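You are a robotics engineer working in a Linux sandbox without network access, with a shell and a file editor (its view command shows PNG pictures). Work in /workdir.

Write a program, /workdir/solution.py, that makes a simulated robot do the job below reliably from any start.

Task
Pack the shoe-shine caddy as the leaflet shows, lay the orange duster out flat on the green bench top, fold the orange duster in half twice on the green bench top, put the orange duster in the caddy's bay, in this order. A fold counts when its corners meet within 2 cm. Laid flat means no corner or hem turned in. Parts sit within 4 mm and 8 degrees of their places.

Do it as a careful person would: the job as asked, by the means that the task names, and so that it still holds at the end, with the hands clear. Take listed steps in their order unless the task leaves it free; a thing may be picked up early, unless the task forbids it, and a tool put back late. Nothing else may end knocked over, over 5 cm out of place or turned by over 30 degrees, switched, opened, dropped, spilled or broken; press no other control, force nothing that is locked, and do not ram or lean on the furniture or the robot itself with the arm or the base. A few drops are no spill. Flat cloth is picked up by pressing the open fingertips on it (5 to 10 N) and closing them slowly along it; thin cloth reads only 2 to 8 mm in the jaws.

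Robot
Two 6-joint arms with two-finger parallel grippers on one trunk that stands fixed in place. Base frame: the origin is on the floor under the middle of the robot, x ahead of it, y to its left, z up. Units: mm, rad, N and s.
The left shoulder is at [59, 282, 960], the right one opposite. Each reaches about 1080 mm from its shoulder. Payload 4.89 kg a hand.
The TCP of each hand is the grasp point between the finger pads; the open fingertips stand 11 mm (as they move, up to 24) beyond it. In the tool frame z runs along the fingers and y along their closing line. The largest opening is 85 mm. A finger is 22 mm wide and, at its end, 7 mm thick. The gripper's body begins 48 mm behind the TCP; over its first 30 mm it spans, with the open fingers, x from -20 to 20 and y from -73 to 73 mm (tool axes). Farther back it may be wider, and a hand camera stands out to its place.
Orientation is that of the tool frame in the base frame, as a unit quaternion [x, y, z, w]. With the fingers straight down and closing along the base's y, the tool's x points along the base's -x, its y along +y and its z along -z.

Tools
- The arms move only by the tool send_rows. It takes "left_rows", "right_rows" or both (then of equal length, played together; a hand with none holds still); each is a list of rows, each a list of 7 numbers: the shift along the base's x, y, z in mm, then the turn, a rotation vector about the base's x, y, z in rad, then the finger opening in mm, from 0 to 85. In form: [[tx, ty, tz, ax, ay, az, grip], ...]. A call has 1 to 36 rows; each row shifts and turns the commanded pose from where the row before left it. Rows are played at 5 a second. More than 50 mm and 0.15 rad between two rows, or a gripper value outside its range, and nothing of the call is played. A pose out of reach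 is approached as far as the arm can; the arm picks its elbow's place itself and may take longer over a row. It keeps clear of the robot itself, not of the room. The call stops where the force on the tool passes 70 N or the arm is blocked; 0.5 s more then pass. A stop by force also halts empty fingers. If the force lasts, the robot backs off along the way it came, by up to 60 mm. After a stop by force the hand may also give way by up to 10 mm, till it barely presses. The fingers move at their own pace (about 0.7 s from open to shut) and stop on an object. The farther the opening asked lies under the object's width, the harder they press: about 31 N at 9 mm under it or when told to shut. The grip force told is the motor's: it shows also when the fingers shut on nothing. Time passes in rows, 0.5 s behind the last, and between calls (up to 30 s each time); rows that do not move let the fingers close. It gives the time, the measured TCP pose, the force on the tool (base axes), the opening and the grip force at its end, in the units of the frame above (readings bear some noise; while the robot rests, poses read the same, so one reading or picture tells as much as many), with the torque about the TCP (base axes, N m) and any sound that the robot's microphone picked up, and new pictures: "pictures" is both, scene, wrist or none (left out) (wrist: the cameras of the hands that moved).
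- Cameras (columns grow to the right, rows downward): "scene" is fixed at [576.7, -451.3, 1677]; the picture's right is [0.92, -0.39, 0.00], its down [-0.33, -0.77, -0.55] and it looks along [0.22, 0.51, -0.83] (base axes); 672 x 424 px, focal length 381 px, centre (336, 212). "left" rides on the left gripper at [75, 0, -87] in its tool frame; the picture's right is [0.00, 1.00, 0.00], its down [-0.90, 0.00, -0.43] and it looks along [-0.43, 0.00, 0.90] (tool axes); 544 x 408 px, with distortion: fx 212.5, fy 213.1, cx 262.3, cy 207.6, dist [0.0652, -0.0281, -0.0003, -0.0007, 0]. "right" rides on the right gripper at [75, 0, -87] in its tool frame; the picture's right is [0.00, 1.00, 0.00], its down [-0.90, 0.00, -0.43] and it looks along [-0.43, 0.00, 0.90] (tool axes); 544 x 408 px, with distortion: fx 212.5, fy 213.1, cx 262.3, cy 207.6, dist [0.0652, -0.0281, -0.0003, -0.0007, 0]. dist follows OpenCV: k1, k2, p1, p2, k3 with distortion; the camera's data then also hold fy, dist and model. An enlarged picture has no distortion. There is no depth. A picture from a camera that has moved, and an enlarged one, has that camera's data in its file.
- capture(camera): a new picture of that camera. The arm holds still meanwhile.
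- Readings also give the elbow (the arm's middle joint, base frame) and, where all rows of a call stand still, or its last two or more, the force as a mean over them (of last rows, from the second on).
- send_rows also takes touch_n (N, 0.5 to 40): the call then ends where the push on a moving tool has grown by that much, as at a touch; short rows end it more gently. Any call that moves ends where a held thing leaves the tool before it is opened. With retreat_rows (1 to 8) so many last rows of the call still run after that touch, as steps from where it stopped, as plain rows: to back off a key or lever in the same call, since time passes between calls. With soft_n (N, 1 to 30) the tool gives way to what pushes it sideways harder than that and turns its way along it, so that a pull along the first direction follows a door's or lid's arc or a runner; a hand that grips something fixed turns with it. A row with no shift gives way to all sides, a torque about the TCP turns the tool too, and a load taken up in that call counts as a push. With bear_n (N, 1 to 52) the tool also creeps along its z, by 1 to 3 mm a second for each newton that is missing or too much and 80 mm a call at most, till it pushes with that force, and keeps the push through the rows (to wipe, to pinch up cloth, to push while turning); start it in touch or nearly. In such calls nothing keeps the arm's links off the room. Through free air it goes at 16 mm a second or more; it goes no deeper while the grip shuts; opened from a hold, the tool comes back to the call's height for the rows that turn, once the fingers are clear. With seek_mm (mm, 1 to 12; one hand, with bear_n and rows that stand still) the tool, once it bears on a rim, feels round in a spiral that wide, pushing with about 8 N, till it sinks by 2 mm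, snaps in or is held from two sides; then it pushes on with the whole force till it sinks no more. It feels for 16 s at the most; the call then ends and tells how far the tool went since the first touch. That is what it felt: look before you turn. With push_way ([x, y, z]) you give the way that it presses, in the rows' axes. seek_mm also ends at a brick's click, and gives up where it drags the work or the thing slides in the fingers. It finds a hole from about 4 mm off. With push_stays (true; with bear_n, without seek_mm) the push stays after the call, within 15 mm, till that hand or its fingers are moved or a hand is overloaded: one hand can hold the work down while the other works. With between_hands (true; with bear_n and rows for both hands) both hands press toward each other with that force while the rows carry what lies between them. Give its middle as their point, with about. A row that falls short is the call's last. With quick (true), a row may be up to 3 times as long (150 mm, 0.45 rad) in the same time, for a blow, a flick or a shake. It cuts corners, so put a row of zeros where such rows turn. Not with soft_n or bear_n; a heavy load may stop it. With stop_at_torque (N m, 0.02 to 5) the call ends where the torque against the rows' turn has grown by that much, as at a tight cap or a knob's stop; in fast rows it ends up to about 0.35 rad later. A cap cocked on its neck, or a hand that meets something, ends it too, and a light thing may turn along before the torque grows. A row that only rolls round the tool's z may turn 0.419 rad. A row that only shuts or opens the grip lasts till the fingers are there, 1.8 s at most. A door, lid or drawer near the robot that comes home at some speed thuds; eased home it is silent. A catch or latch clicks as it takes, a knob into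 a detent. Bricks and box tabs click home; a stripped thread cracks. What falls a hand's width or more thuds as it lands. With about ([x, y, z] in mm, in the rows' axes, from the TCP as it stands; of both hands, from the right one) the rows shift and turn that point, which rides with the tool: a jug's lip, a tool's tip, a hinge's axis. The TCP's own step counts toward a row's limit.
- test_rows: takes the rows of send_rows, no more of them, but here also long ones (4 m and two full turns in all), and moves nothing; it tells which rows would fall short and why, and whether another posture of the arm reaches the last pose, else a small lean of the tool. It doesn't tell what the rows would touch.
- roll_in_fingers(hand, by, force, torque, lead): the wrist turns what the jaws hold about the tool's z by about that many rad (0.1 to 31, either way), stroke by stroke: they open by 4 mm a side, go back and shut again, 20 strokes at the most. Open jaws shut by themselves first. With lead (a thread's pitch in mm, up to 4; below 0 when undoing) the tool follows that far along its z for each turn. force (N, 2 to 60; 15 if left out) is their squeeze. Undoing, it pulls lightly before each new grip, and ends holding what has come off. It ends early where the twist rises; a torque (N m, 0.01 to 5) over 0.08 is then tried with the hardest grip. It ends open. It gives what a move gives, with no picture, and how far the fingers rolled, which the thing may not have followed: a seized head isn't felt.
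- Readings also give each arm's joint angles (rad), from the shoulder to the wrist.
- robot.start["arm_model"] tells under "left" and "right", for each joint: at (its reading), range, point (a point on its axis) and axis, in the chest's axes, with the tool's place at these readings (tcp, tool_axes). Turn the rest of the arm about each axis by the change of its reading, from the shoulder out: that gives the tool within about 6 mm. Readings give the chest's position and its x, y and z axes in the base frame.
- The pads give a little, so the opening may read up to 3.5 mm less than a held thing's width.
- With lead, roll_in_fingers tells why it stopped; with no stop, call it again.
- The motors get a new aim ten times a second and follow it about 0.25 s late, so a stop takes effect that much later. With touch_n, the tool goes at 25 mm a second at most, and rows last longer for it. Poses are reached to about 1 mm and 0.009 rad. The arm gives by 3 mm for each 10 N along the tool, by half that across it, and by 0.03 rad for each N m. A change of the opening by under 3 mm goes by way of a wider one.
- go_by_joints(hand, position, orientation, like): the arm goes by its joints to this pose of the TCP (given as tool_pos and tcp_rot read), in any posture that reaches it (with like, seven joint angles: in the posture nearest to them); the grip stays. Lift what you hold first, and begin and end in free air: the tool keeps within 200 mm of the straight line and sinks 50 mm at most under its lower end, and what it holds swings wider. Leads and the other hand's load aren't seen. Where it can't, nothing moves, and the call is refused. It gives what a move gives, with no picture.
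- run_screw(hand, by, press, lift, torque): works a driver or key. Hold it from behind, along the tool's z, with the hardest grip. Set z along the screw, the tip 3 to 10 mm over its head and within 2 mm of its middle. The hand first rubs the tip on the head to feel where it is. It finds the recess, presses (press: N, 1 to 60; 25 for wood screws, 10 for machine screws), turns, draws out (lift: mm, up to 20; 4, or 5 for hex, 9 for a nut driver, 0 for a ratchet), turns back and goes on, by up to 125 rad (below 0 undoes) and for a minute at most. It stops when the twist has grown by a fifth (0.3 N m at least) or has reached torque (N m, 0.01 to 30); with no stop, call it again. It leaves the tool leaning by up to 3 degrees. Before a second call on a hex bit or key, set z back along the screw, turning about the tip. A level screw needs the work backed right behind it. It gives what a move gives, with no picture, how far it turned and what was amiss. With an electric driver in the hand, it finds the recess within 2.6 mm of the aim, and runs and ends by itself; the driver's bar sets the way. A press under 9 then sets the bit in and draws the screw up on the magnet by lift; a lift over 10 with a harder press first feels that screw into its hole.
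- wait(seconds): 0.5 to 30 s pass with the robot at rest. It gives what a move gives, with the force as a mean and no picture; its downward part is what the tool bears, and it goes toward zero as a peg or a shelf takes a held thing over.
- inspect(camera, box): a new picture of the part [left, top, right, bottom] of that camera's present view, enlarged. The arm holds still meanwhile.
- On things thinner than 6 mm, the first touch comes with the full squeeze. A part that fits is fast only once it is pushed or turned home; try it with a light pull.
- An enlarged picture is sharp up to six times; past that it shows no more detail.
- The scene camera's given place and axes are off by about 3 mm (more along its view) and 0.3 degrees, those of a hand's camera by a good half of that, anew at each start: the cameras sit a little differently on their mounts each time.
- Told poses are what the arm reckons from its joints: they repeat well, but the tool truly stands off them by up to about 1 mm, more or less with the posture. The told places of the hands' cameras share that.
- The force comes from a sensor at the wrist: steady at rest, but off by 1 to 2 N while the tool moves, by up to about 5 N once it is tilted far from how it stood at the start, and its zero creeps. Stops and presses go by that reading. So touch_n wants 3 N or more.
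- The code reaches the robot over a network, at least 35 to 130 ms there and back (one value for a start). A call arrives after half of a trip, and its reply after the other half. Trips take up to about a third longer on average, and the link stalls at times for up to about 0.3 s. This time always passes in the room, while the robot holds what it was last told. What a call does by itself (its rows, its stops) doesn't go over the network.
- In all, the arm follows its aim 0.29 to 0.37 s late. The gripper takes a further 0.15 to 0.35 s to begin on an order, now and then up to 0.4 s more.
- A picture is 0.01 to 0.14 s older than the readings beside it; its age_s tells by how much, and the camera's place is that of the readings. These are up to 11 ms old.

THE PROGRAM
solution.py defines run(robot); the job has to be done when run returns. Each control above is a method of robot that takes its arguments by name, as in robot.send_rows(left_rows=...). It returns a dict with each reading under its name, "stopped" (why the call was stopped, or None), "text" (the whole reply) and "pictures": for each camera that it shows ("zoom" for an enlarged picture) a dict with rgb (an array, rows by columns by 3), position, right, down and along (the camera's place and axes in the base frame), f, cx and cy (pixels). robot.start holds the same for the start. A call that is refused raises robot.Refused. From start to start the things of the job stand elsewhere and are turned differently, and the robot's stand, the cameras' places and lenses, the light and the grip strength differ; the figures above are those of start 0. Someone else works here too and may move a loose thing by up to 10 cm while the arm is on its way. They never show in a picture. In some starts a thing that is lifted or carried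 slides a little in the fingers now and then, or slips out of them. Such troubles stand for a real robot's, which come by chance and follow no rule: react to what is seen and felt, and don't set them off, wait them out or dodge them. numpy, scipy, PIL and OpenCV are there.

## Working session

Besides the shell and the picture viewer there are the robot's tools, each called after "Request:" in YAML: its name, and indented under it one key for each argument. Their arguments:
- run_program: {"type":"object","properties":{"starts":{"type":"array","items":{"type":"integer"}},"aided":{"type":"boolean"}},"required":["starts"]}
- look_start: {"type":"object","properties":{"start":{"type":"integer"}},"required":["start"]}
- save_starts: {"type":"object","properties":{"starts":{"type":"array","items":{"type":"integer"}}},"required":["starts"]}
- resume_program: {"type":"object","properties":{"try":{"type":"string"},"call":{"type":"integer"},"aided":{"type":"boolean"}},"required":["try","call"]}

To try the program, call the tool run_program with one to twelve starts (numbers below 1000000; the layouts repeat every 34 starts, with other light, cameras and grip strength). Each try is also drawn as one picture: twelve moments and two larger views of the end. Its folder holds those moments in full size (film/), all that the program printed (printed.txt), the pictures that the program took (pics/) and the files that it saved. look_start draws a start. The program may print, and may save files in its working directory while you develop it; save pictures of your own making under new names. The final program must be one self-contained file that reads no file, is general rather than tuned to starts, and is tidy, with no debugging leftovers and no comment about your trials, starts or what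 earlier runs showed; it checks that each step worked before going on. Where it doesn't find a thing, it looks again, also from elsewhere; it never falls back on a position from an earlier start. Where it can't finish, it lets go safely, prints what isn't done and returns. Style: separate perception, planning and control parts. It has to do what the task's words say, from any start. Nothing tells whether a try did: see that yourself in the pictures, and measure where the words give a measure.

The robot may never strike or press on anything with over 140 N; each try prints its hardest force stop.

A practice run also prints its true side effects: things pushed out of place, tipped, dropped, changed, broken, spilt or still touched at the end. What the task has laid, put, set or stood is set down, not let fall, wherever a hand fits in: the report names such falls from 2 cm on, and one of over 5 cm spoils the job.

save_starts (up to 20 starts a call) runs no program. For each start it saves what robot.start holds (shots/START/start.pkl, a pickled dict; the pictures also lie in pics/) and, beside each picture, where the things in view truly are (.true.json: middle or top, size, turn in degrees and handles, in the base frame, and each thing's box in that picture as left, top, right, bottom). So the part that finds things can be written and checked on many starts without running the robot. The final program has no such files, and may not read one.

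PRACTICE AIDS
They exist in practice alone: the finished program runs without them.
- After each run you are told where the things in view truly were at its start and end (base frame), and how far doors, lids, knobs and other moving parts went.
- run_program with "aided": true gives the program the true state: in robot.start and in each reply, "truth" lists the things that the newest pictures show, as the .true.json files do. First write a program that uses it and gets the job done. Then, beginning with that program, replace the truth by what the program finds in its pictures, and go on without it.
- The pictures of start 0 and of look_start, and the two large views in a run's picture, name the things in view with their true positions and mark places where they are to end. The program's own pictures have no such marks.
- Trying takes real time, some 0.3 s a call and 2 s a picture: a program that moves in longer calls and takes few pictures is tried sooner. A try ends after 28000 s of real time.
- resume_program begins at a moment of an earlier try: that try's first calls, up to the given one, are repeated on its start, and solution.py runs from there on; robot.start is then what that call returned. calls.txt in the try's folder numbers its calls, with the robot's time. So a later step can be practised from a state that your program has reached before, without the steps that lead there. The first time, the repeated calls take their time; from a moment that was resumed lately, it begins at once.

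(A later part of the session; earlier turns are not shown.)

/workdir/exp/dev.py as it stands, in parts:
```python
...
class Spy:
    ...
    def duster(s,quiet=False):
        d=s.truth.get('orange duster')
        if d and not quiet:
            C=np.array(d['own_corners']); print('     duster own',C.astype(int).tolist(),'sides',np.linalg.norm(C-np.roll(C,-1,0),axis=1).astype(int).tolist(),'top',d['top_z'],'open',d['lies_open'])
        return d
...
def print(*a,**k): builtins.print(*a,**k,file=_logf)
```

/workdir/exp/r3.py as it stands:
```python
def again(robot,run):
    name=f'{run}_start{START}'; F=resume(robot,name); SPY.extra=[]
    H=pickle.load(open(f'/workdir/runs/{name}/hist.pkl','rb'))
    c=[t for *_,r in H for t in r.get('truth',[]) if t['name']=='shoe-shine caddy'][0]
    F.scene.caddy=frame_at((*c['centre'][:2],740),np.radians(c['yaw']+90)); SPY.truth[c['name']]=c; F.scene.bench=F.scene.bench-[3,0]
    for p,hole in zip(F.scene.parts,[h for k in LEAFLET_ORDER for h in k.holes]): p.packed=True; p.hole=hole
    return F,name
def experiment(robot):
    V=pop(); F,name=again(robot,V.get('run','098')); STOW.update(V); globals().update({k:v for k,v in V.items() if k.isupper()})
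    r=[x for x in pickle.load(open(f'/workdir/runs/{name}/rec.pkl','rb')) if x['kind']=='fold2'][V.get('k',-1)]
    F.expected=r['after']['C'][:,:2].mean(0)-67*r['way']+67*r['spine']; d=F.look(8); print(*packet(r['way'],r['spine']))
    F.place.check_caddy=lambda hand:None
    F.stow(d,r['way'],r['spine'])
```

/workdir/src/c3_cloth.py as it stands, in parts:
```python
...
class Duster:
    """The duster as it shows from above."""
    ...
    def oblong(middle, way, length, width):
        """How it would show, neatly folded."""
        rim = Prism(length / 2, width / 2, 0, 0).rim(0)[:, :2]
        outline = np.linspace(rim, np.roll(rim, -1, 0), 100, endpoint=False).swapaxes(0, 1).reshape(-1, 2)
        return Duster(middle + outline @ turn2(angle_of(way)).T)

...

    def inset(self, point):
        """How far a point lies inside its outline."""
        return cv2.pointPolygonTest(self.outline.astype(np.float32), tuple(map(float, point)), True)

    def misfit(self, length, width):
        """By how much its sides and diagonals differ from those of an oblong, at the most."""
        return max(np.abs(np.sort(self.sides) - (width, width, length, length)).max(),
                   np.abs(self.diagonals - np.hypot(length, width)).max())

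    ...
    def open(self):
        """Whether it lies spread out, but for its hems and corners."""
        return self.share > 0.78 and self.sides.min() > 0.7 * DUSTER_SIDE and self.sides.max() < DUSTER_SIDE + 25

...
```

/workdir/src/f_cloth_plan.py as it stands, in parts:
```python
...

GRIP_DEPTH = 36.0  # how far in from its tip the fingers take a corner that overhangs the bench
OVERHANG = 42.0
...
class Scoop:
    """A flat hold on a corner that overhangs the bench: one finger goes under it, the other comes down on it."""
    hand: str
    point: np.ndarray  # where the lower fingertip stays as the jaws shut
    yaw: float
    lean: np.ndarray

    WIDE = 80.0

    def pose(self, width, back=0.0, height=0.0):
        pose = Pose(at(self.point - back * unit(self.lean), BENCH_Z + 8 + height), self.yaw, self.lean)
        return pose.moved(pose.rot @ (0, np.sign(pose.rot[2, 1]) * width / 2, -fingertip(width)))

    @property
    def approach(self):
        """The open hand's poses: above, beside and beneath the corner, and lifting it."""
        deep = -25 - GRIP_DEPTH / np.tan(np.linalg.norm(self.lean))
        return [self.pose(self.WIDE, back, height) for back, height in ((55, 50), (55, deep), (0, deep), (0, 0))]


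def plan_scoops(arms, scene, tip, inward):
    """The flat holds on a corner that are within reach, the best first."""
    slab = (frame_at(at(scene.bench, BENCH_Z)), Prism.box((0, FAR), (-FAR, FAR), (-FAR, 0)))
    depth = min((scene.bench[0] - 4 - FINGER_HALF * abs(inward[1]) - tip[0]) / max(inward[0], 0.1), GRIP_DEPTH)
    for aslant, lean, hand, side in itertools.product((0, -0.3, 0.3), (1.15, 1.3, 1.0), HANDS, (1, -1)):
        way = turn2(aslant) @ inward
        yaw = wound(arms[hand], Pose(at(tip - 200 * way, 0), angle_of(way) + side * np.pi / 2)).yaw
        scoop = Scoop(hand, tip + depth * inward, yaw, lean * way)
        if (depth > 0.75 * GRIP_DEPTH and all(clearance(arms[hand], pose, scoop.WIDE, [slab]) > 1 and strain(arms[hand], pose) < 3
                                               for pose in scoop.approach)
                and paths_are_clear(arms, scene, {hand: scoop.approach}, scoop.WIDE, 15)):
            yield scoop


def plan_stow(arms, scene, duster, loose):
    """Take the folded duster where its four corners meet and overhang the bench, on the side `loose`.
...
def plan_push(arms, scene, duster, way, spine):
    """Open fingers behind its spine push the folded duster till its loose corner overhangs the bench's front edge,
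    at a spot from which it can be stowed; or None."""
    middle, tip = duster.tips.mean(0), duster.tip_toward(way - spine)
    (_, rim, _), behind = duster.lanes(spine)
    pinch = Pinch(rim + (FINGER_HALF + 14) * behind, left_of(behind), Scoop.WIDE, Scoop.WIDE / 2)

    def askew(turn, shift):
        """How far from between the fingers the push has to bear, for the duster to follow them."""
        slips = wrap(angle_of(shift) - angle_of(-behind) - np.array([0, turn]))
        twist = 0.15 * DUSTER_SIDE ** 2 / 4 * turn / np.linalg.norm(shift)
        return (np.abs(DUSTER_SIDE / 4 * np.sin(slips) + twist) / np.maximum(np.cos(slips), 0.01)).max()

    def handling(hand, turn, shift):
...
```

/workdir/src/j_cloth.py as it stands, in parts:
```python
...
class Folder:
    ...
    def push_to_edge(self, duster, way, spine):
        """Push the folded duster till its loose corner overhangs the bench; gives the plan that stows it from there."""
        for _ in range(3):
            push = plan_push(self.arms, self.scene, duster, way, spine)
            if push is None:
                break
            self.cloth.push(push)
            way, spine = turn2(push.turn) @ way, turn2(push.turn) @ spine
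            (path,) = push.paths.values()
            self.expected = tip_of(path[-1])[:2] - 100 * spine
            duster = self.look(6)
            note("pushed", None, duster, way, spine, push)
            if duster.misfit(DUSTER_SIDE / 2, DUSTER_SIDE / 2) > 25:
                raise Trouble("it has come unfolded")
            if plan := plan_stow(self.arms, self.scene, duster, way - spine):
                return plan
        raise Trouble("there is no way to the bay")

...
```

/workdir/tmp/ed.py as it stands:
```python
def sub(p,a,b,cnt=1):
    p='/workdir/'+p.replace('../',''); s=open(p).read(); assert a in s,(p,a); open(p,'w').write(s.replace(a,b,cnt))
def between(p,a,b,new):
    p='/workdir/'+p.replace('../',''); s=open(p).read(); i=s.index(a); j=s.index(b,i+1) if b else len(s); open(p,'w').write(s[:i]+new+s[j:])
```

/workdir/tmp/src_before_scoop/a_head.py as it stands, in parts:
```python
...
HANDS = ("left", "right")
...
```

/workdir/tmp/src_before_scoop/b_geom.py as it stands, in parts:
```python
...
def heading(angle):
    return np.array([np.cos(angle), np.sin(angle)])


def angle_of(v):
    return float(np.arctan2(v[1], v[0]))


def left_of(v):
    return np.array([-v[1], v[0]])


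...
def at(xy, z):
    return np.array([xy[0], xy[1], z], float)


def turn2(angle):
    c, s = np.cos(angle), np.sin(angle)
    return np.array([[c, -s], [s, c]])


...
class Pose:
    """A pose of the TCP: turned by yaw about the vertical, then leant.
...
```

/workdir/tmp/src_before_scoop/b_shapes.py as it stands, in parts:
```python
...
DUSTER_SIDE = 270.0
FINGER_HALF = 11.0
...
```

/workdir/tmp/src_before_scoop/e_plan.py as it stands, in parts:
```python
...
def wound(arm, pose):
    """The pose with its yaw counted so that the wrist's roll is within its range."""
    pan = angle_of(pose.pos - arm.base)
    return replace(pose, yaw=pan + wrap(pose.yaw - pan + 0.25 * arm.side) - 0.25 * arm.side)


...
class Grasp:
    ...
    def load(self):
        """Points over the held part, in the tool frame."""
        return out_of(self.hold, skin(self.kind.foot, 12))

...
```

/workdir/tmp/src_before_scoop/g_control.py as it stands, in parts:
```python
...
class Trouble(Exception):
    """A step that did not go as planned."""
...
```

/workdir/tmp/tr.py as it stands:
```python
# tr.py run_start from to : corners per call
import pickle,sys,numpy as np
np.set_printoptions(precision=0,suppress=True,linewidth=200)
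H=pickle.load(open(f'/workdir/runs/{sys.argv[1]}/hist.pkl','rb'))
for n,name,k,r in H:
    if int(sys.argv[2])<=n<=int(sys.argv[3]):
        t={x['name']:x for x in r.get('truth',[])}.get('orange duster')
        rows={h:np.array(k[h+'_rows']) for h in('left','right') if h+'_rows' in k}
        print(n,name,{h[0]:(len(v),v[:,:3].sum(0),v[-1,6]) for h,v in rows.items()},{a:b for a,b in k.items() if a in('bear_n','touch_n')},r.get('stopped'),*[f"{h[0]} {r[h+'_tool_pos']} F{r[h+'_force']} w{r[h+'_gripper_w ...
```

View /workdir/runs/106_start205/film.png

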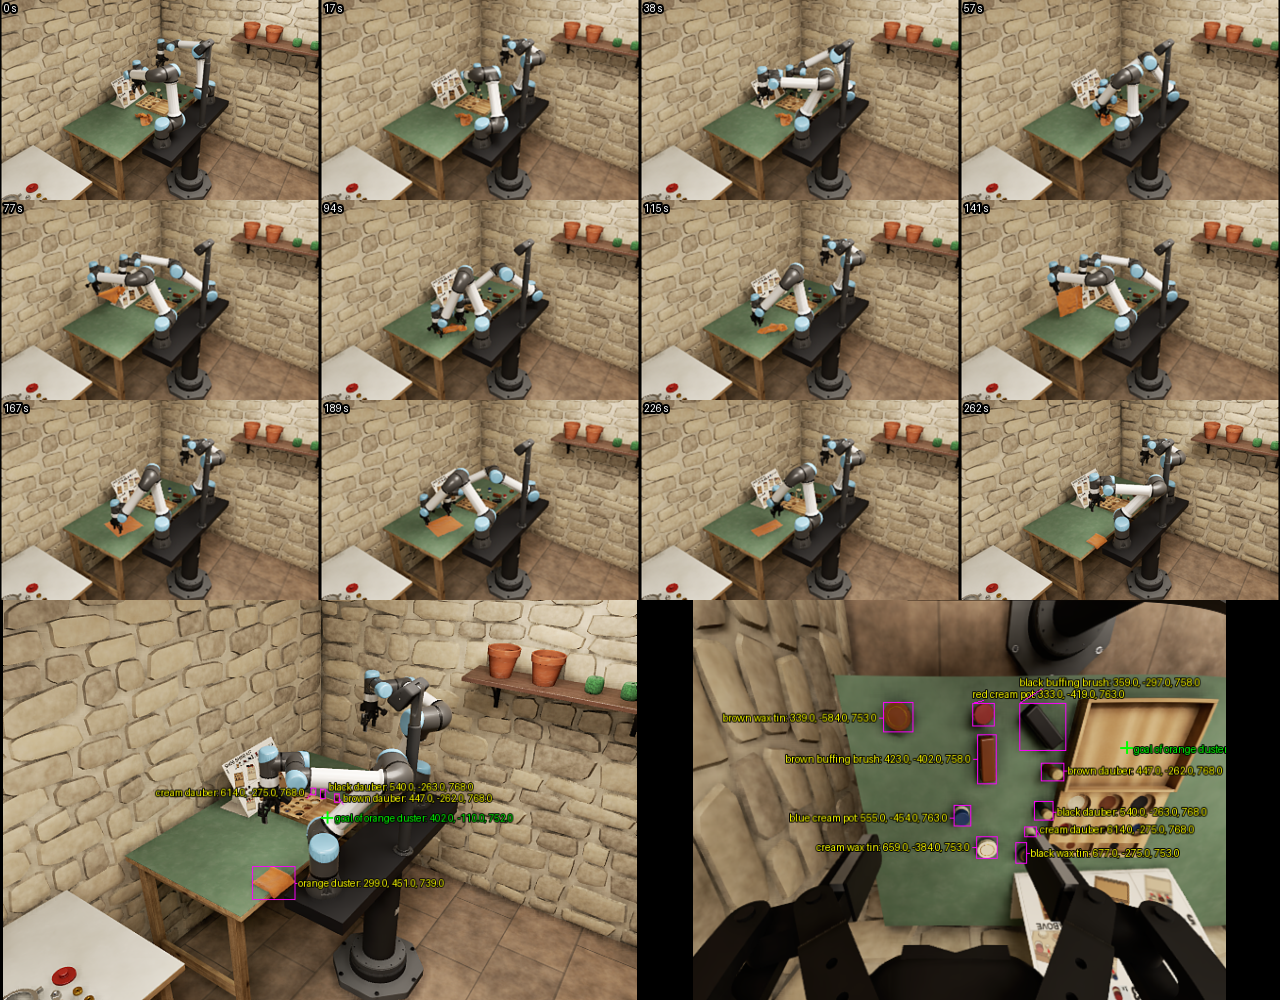

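```bash
cd /workdir/tmp; python3 - <<'E'
from ed import *
P='src/f_cloth_plan.py'
sub(P,'''        deep = -25 - GRIP_DEPTH / np.tan(np.linalg.norm(self.lean))
        return [self.pose(self.WIDE, back, height) for back, height in ((55, 50), (55, deep), (0, deep), (0, 0))]''','''        deep = -46 - 25 / np.tan(np.linalg.norm(self.lean))
        return [self.pose(self.WIDE, back, height) for back, height in ((60, 50), (60, deep), (0, deep), (0, 0))]''')
sub(P,'    WIDE = 80.0\n','    WIDE = 85.0\n')
sub(P,'GRIP_DEPTH = 36.0','GRIP_DEPTH = 40.0')
between(P,'    depth = min((scene.bench[0]','        if (depth >','''    for aslant, lean, hand, side in itertools.product((0, -0.3, 0.3), (1.35, 1.2), HANDS, (1, -1)):
        way = turn2(aslant) @ inward
        yaw = wound(arms[hand], Pose(at(tip - 200 * way, 0), angle_of(way) + side * np.pi / 2)).yaw
        point = np.minimum(tip + GRIP_DEPTH * inward, (scene.bench[0] - 4 - FINGER_HALF * abs(way[1]), np.inf))
        scoop, depth = Scoop(hand, point, yaw, lean * way), (point - tip) @ inward
''')
sub(P,'left_of(behind), Scoop.WIDE, Scoop.WIDE / 2)','left_of(behind), 80.0, 40.0)')
J='src/j_cloth.py'
sub(J,'''            if plan := plan_stow(self.arms, self.scene, duster, way - spine):''','''            duster = duster.squared(spine - way)
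            if plan := plan_stow(self.arms, self.scene, duster, way - spine):''')
sub(J,'''            if duster.misfit(DUSTER_SIDE / 2, DUSTER_SIDE / 2) > 25:
                raise Trouble("it has come unfolded")''','''            if duster.misfit(DUSTER_SIDE / 2, DUSTER_SIDE / 2) > 35:
                raise Trouble("it has come unfolded")''')
sub('src/c3_cloth.py','''    def inset(self, point):''','''    def squared(self, closed):
        """Folded twice, how it would show if nothing drooped: measured out from its corner on the side `closed`."""
        ways = heading(self.yaws).T
        back = ways[np.argsort(ways @ closed)[2:]]
        far = (self.outline @ back.T).max(0) - 2
        return Duster.oblong((far - DUSTER_SIDE / 4) @ back, back[0], DUSTER_SIDE / 2, DUSTER_SIDE / 2)

    def inset(self, point):''')
E
python3 site3.py 0 1 2 3 4 6 9 11; cd ..; echo "dict()" > tmp/queue.txt; ./mk.sh exp/all.py exp/rs.py exp/r3.py
```

```text
0 [980 200] site [ 835 -260] 0.25 push right turn 0.25 to [ 676 -236] by [-76 -25] lean 0.00 scoop left psi -0.29 lean 1.35 turn -0.5 low 34 lean 0.80 0.2s
1 [630   0] site [560 340] -0.25 push left turn 0.25 to [302 446] by [-209   25] lean 0.00 scoop left psi -1.09 lean 1.35 turn -3.1 low 34 lean 0.75 0.9s
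2 [930 100] site [810 365] -0.5 push left turn 0.75 to [616 505] by [-166   50] lean 0.00 scoop left psi -0.54 lean 1.35 turn -0.2 low 34 lean 0.80 0.2s
3 [780  50] site [635 315] -0.25 push left turn 0.25 to [452 421] by [-134   25] lean 0.00 scoop left psi -1.09 lean 1.20 turn 0.0 low 34 lean 0.80 1.9s
4 [730 100] site [585 365] -0.25 push left turn 0.50 to [416 471] by [-119   25] lean 0.00 scoop left psi -0.84 lean 1.35 turn -0.2 low 34 lean 0.80 0.2s
6 [580 150] site [510 365] 0.0 push left turn 0.00 to [252 532] by [-191  100] lean 0.00 scoop left psi -0.79 lean 1.35 turn -1.6 low 34 lean 0.80 2.3s
9 [630 100] site [560 365] -0.25 push left turn 0.25 to [302 471] by [-209   25] lean 0.00 scoop left psi -1.09 lean 1.35 turn -3.1 low 34 lean 0.80 1.6s
11 [980   0] site [835 240] -0.25 push left turn 0.50 to [666 346] by [-119   25] lean 0.00 scoop left psi -0.54 lean 1.35 turn -0.2 low 34 lean 0.80 0.2s
DUPLICATE {'run'}
built
```

Request:
resume_program:
  try: "098_start205"
  call: 101
  aided: true

```text
start 205: the program ran to its end; ended at 269 s after 8 calls; force stops 0; side effects: none; picture: runs/107_start205/film.png
truly, at the start (base frame, mm): black wax tin middle [677.0, -275.0, 753.0], turned 169.0 degrees; brown wax tin middle [339.0, -584.0, 753.0], turned 58.0 degrees; cream wax tin middle [659.0, -384.0, 753.0], turned 124.0 degrees; black dauber middle [540.0, -263.0, 768.0], turned -1.0 degrees; brown dauber middle [447.0, -262.0, 768.0], turned -107.0 degrees; cream dauber middle [614.0, -275.0, 768.0], turned 22.0 degrees; blue cream pot middle [555.0, -454.0, 763.0], turned -143.0 degrees; red cream pot middle [333.0, -419.0, 763.0], turned -132.0 degrees; black buffing brush middle [359.0, -297.0, 758.0], turned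 46.0 degrees; brown buffing brush middle [423.0, -402.0, 758.0], turned 7.0 degrees; orange duster middle [448.0, 146.0, 758.0], its own corners [[555.0, 169.0, 784.0], [494.0, 78.0, 742.0], [459.0, 98.0, 761.0], [400.0, 259.0, 747.0]], 30% lying open; green bench top top [630.0, 0.0, 740.0], turned -90.0 degrees; caddy's bay top [402.0, -110.0, 752.0], turned -90.0 degrees; shoe-shine caddy middle [495.0, -110.0, 758.0], turned -90.0 degrees; leaflet middle [841.0, -80.0, 873.0], turned -87.0 degrees
truly, at the end (base frame, mm): black wax tin middle [677.0, -275.0, 753.0], turned 169.0 degrees; brown wax tin middle [339.0, -584.0, 753.0], turned 58.0 degrees; cream wax tin middle [659.0, -384.0, 753.0], turned 124.0 degrees; black dauber middle [540.0, -263.0, 768.0], turned -1.0 degrees; brown dauber middle [447.0, -262.0, 768.0], turned -107.0 degrees; cream dauber middle [614.0, -275.0, 768.0], turned 22.0 degrees; blue cream pot middle [555.0, -454.0, 763.0], turned -143.0 degrees; red cream pot middle [333.0, -419.0, 763.0], turned -132.0 degrees; black buffing brush middle [359.0, -297.0, 758.0], turned 46.0 degrees; brown buffing brush middle [423.0, -402.0, 758.0], turned 7.0 degrees; orange duster middle [300.0, 450.0, 739.0], its own corners [[244.0, 512.0, 724.0], [245.0, 519.0, 726.0], [245.0, 517.0, 723.0], [244.0, 518.0, 720.0]], 25% lying open; green bench top top [630.0, 0.0, 740.0], turned -90.0 degrees; caddy's bay top [402.0, -110.0, 752.0], turned -90.0 degrees
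```

```bash
cd /workdir; cat runs/107_start205/dev.txt; python3 tmp/tr.py 107_start205 7 30
```

```text
VARIANT dict()
[1 245 r2] seen  0.26/0.27 [136, 136, 131, 134, 191, 189] box [139, 141] top 760.0 
SPREAD 9 xy 8 [[-2, 3, 1], [-1, 4, 2], [-8, 2, 3]]
[7 262 r20] seen  0.24/0.25 [122, 131, 134, 126, 181, 181] box [140, 134] top 756.0 
PUSHED SPREAD 7 xy 7 [[-1, 1, 3], [-6, 0, 4], [1, 1, 6]] l turn 0.26 over 27 true [28, 27, 27, 28] z [-17, -15, -18, -21] yawerr -0.04
      call 8 send_rows left hand out of reach, approached as far as the arm can: row 31 (row 31: t
GAVE UP a hand fell short of its goal
real 24.065441846847534
7 inspect {} {} None [[244.0, 512.0, 724.0], [245.0, 519.0, 726.0], [245.0, 517.0, 723.0], [244.0, 518.0, 720.0]]
8 send_rows {'l': (34, array([ -71.,   98., -231.]), np.float64(85.0))} {} None l [232.7, 543.6, 975.3] F[-2.0, 1.3, -3.4] w85.0 [[244.0, 512.0, 724.0], [245.0, 519.0, 726.0], [245.0, 517.0, 723.0], [244.0, 518.0, 720.0]]
```

```bash
cd /workdir; python3 - <<'E'
import pickle,numpy as np
np.set_printoptions(precision=2,suppress=True,linewidth=200)
H=pickle.load(open('runs/107_start205/hist.pkl','rb'))
n,name,k,r=H[-1]; print(r['text'][:1500]); print(np.array(k['left_rows']))
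E
grep -n "crowded\|TRUNK" src/*.py
```

```text
clock: 269.1
left_tool_pos: [232.7, 543.6, 975.3]
left_tcp_rot: [0.76, 0.171, 0.136, 0.611]
left_force: [-2.0, 1.3, -3.4]
left_ft_torque: [-0.53, -0.32, 0.15]
left_gripper_width: 85.0
left_gripper_force: 0.1
left_joint angles: [-1.761, 0.005, 0.0, 2.292, 0.948, 1.325, 1.627]
left_elbow: [66.0, 424.1, 1385.0]
left hand out of reach, approached as far as the arm can: row 31 (row 31: the arm would meet the robot's body; short by 42.0 mm and 0.0 rad)
right_tool_pos: [389.7, -479.5, 1120.8]
right_tcp_rot: [-0.001, 1.0, 0.001, -0.001]
right_force: [-0.8, 0.7, 0.0]
right_ft_torque: [-0.1, -0.1, 0.01]
right_gripper_width: 83.9
right_gripper_force: 0.1
right_joint angles: [-0.59, -0.447, 0.0, 1.967, 1.517, 1.571, -0.592]
right_elbow: [-88.9, -312.0, 1342.9]
left joints allow a turn about the tool's z of: [0.0, -0.349]
chest position: [0.2, 0.0, 959.9]
chest axes: [[1.0, 0.0, 0.0], [0.0, 1.0, -0.0001], [0.0, 0.0001, 1.0]]
[[  0.     0.     0.     0.     0.     0.    85.  ]
 [ -2.63   3.65   0.    -0.05  -0.02   0.13  85.  ]
 [ -2.63   3.65   0.    -0.05  -0.01   0.13  85.  ]
 [ -2.63   3.65   0.    -0.05  -0.01   0.13  85.  ]
 [ -2.63   3.65   0.    -0.05  -0.     0.13  85.  ]
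 [ -2.63   3.65   0.    -0.06   0.01   0.13  85.  ]
 [ -2.63   3.65   0.    -0.06   0.01   0.12  85.  ]
 [ -2.63   3.65   0.    -0.06   0.02   0.12  85.  ]
 [ -2.63   3.65   0.    -0.07   0.02   0.12  85.  ]
 [ -2.63   3.65   0.    -0.07   0.03   0.12  85.  ]
 [ -2.63   3.65   0.    -0.07   0.03   0.11  85.  ]
 [ -2.63   3.65   0.    -0.07   0.04   0.11  85.  ]
 [ -2.63   3.65   0.    -0.07   0.04   0.11  85.  ]
 [ -2.63   3.65   0.    -0.08   0.05   0.1   85.  ]
 [ -2.63   3.65   0.    -0.08   0.05   0.1   85.  ]
 [ -2.63   3.65   0.    -0.08   0.06   0.1   85.  ]
 [ -2.63   3.65   0.    -0.08   0.06   0.09  85.  ]
 [ -2.63   3.65   0.    -0.09   0.06   0.09  85.  ]
 [ -2.63   3.65   0.    -0.09   0.07   0.08  85.  ]
 [ -2.63   3.65   0.    -0.09   0.07   0.08  85.  ]
 [ -2.63   3.65   0.    -0.09   0.08   0.07  85.  ]
 [ -2.63   3.65   0.    -0.09   0.08   0.07  85.  ]
 [ -2.63   3.65   0.    -0.09   0.08   0.06  85.  ]
 [ -2.63   3.65   0.    -0.09   0.08   0.06  85.  ]
 [ -2.63   3.65   0.    -0.1    0.09   0.05  85.  ]
 [ -2.63   3.65   0.    -0.1    0.09   0.04  85.  ]
 [ -2.63   3.65   0.    -0.1    0.09   0.04  85.  ]
 [ -2.63   3.65   0.    -0.1    0.09   0.03  85.  ]
 [  0.     0.   -46.12   0.     0.     0.    85.  ]
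 [  0.     0.   -46.12   0.     0.     0.    85.  ]
 [  0.     0.   -46.12   0.     0.     0.    85.  ]
 [  0.     0.   -46.12   0.     0.     0.    85.  ]
 [  0.     0.   -46.12   0.     0.     0.    85.  ]
 [  0.     0.     0.     0.     0.     0.    85.  ]]
src/b_shapes.py:124:TRUNK = (np.eye(4), Prism.box((-200, 130), (-480, 480), (0, 960)))
src/e_plan.py:61:    return scene.things(but) + scene.room() + [TRUNK] + arm_pieces(arm, other_at or parked_pose(arm, scene))
src/f_cloth_plan.py:34:    fixed = [(frame, piece) for frame, piece in scene.things() + scene.room() + [TRUNK] if piece not in (BENCH_TOP, BAY)]
src/f_cloth_plan.py:40:            crowded = np.linalg.norm((pose.pos - second.base)[:2]) < 315
src/f_cloth_plan.py:41:            if crowded or clearance(arms[hand], pose, width, fixed + pieces) < margin:
```

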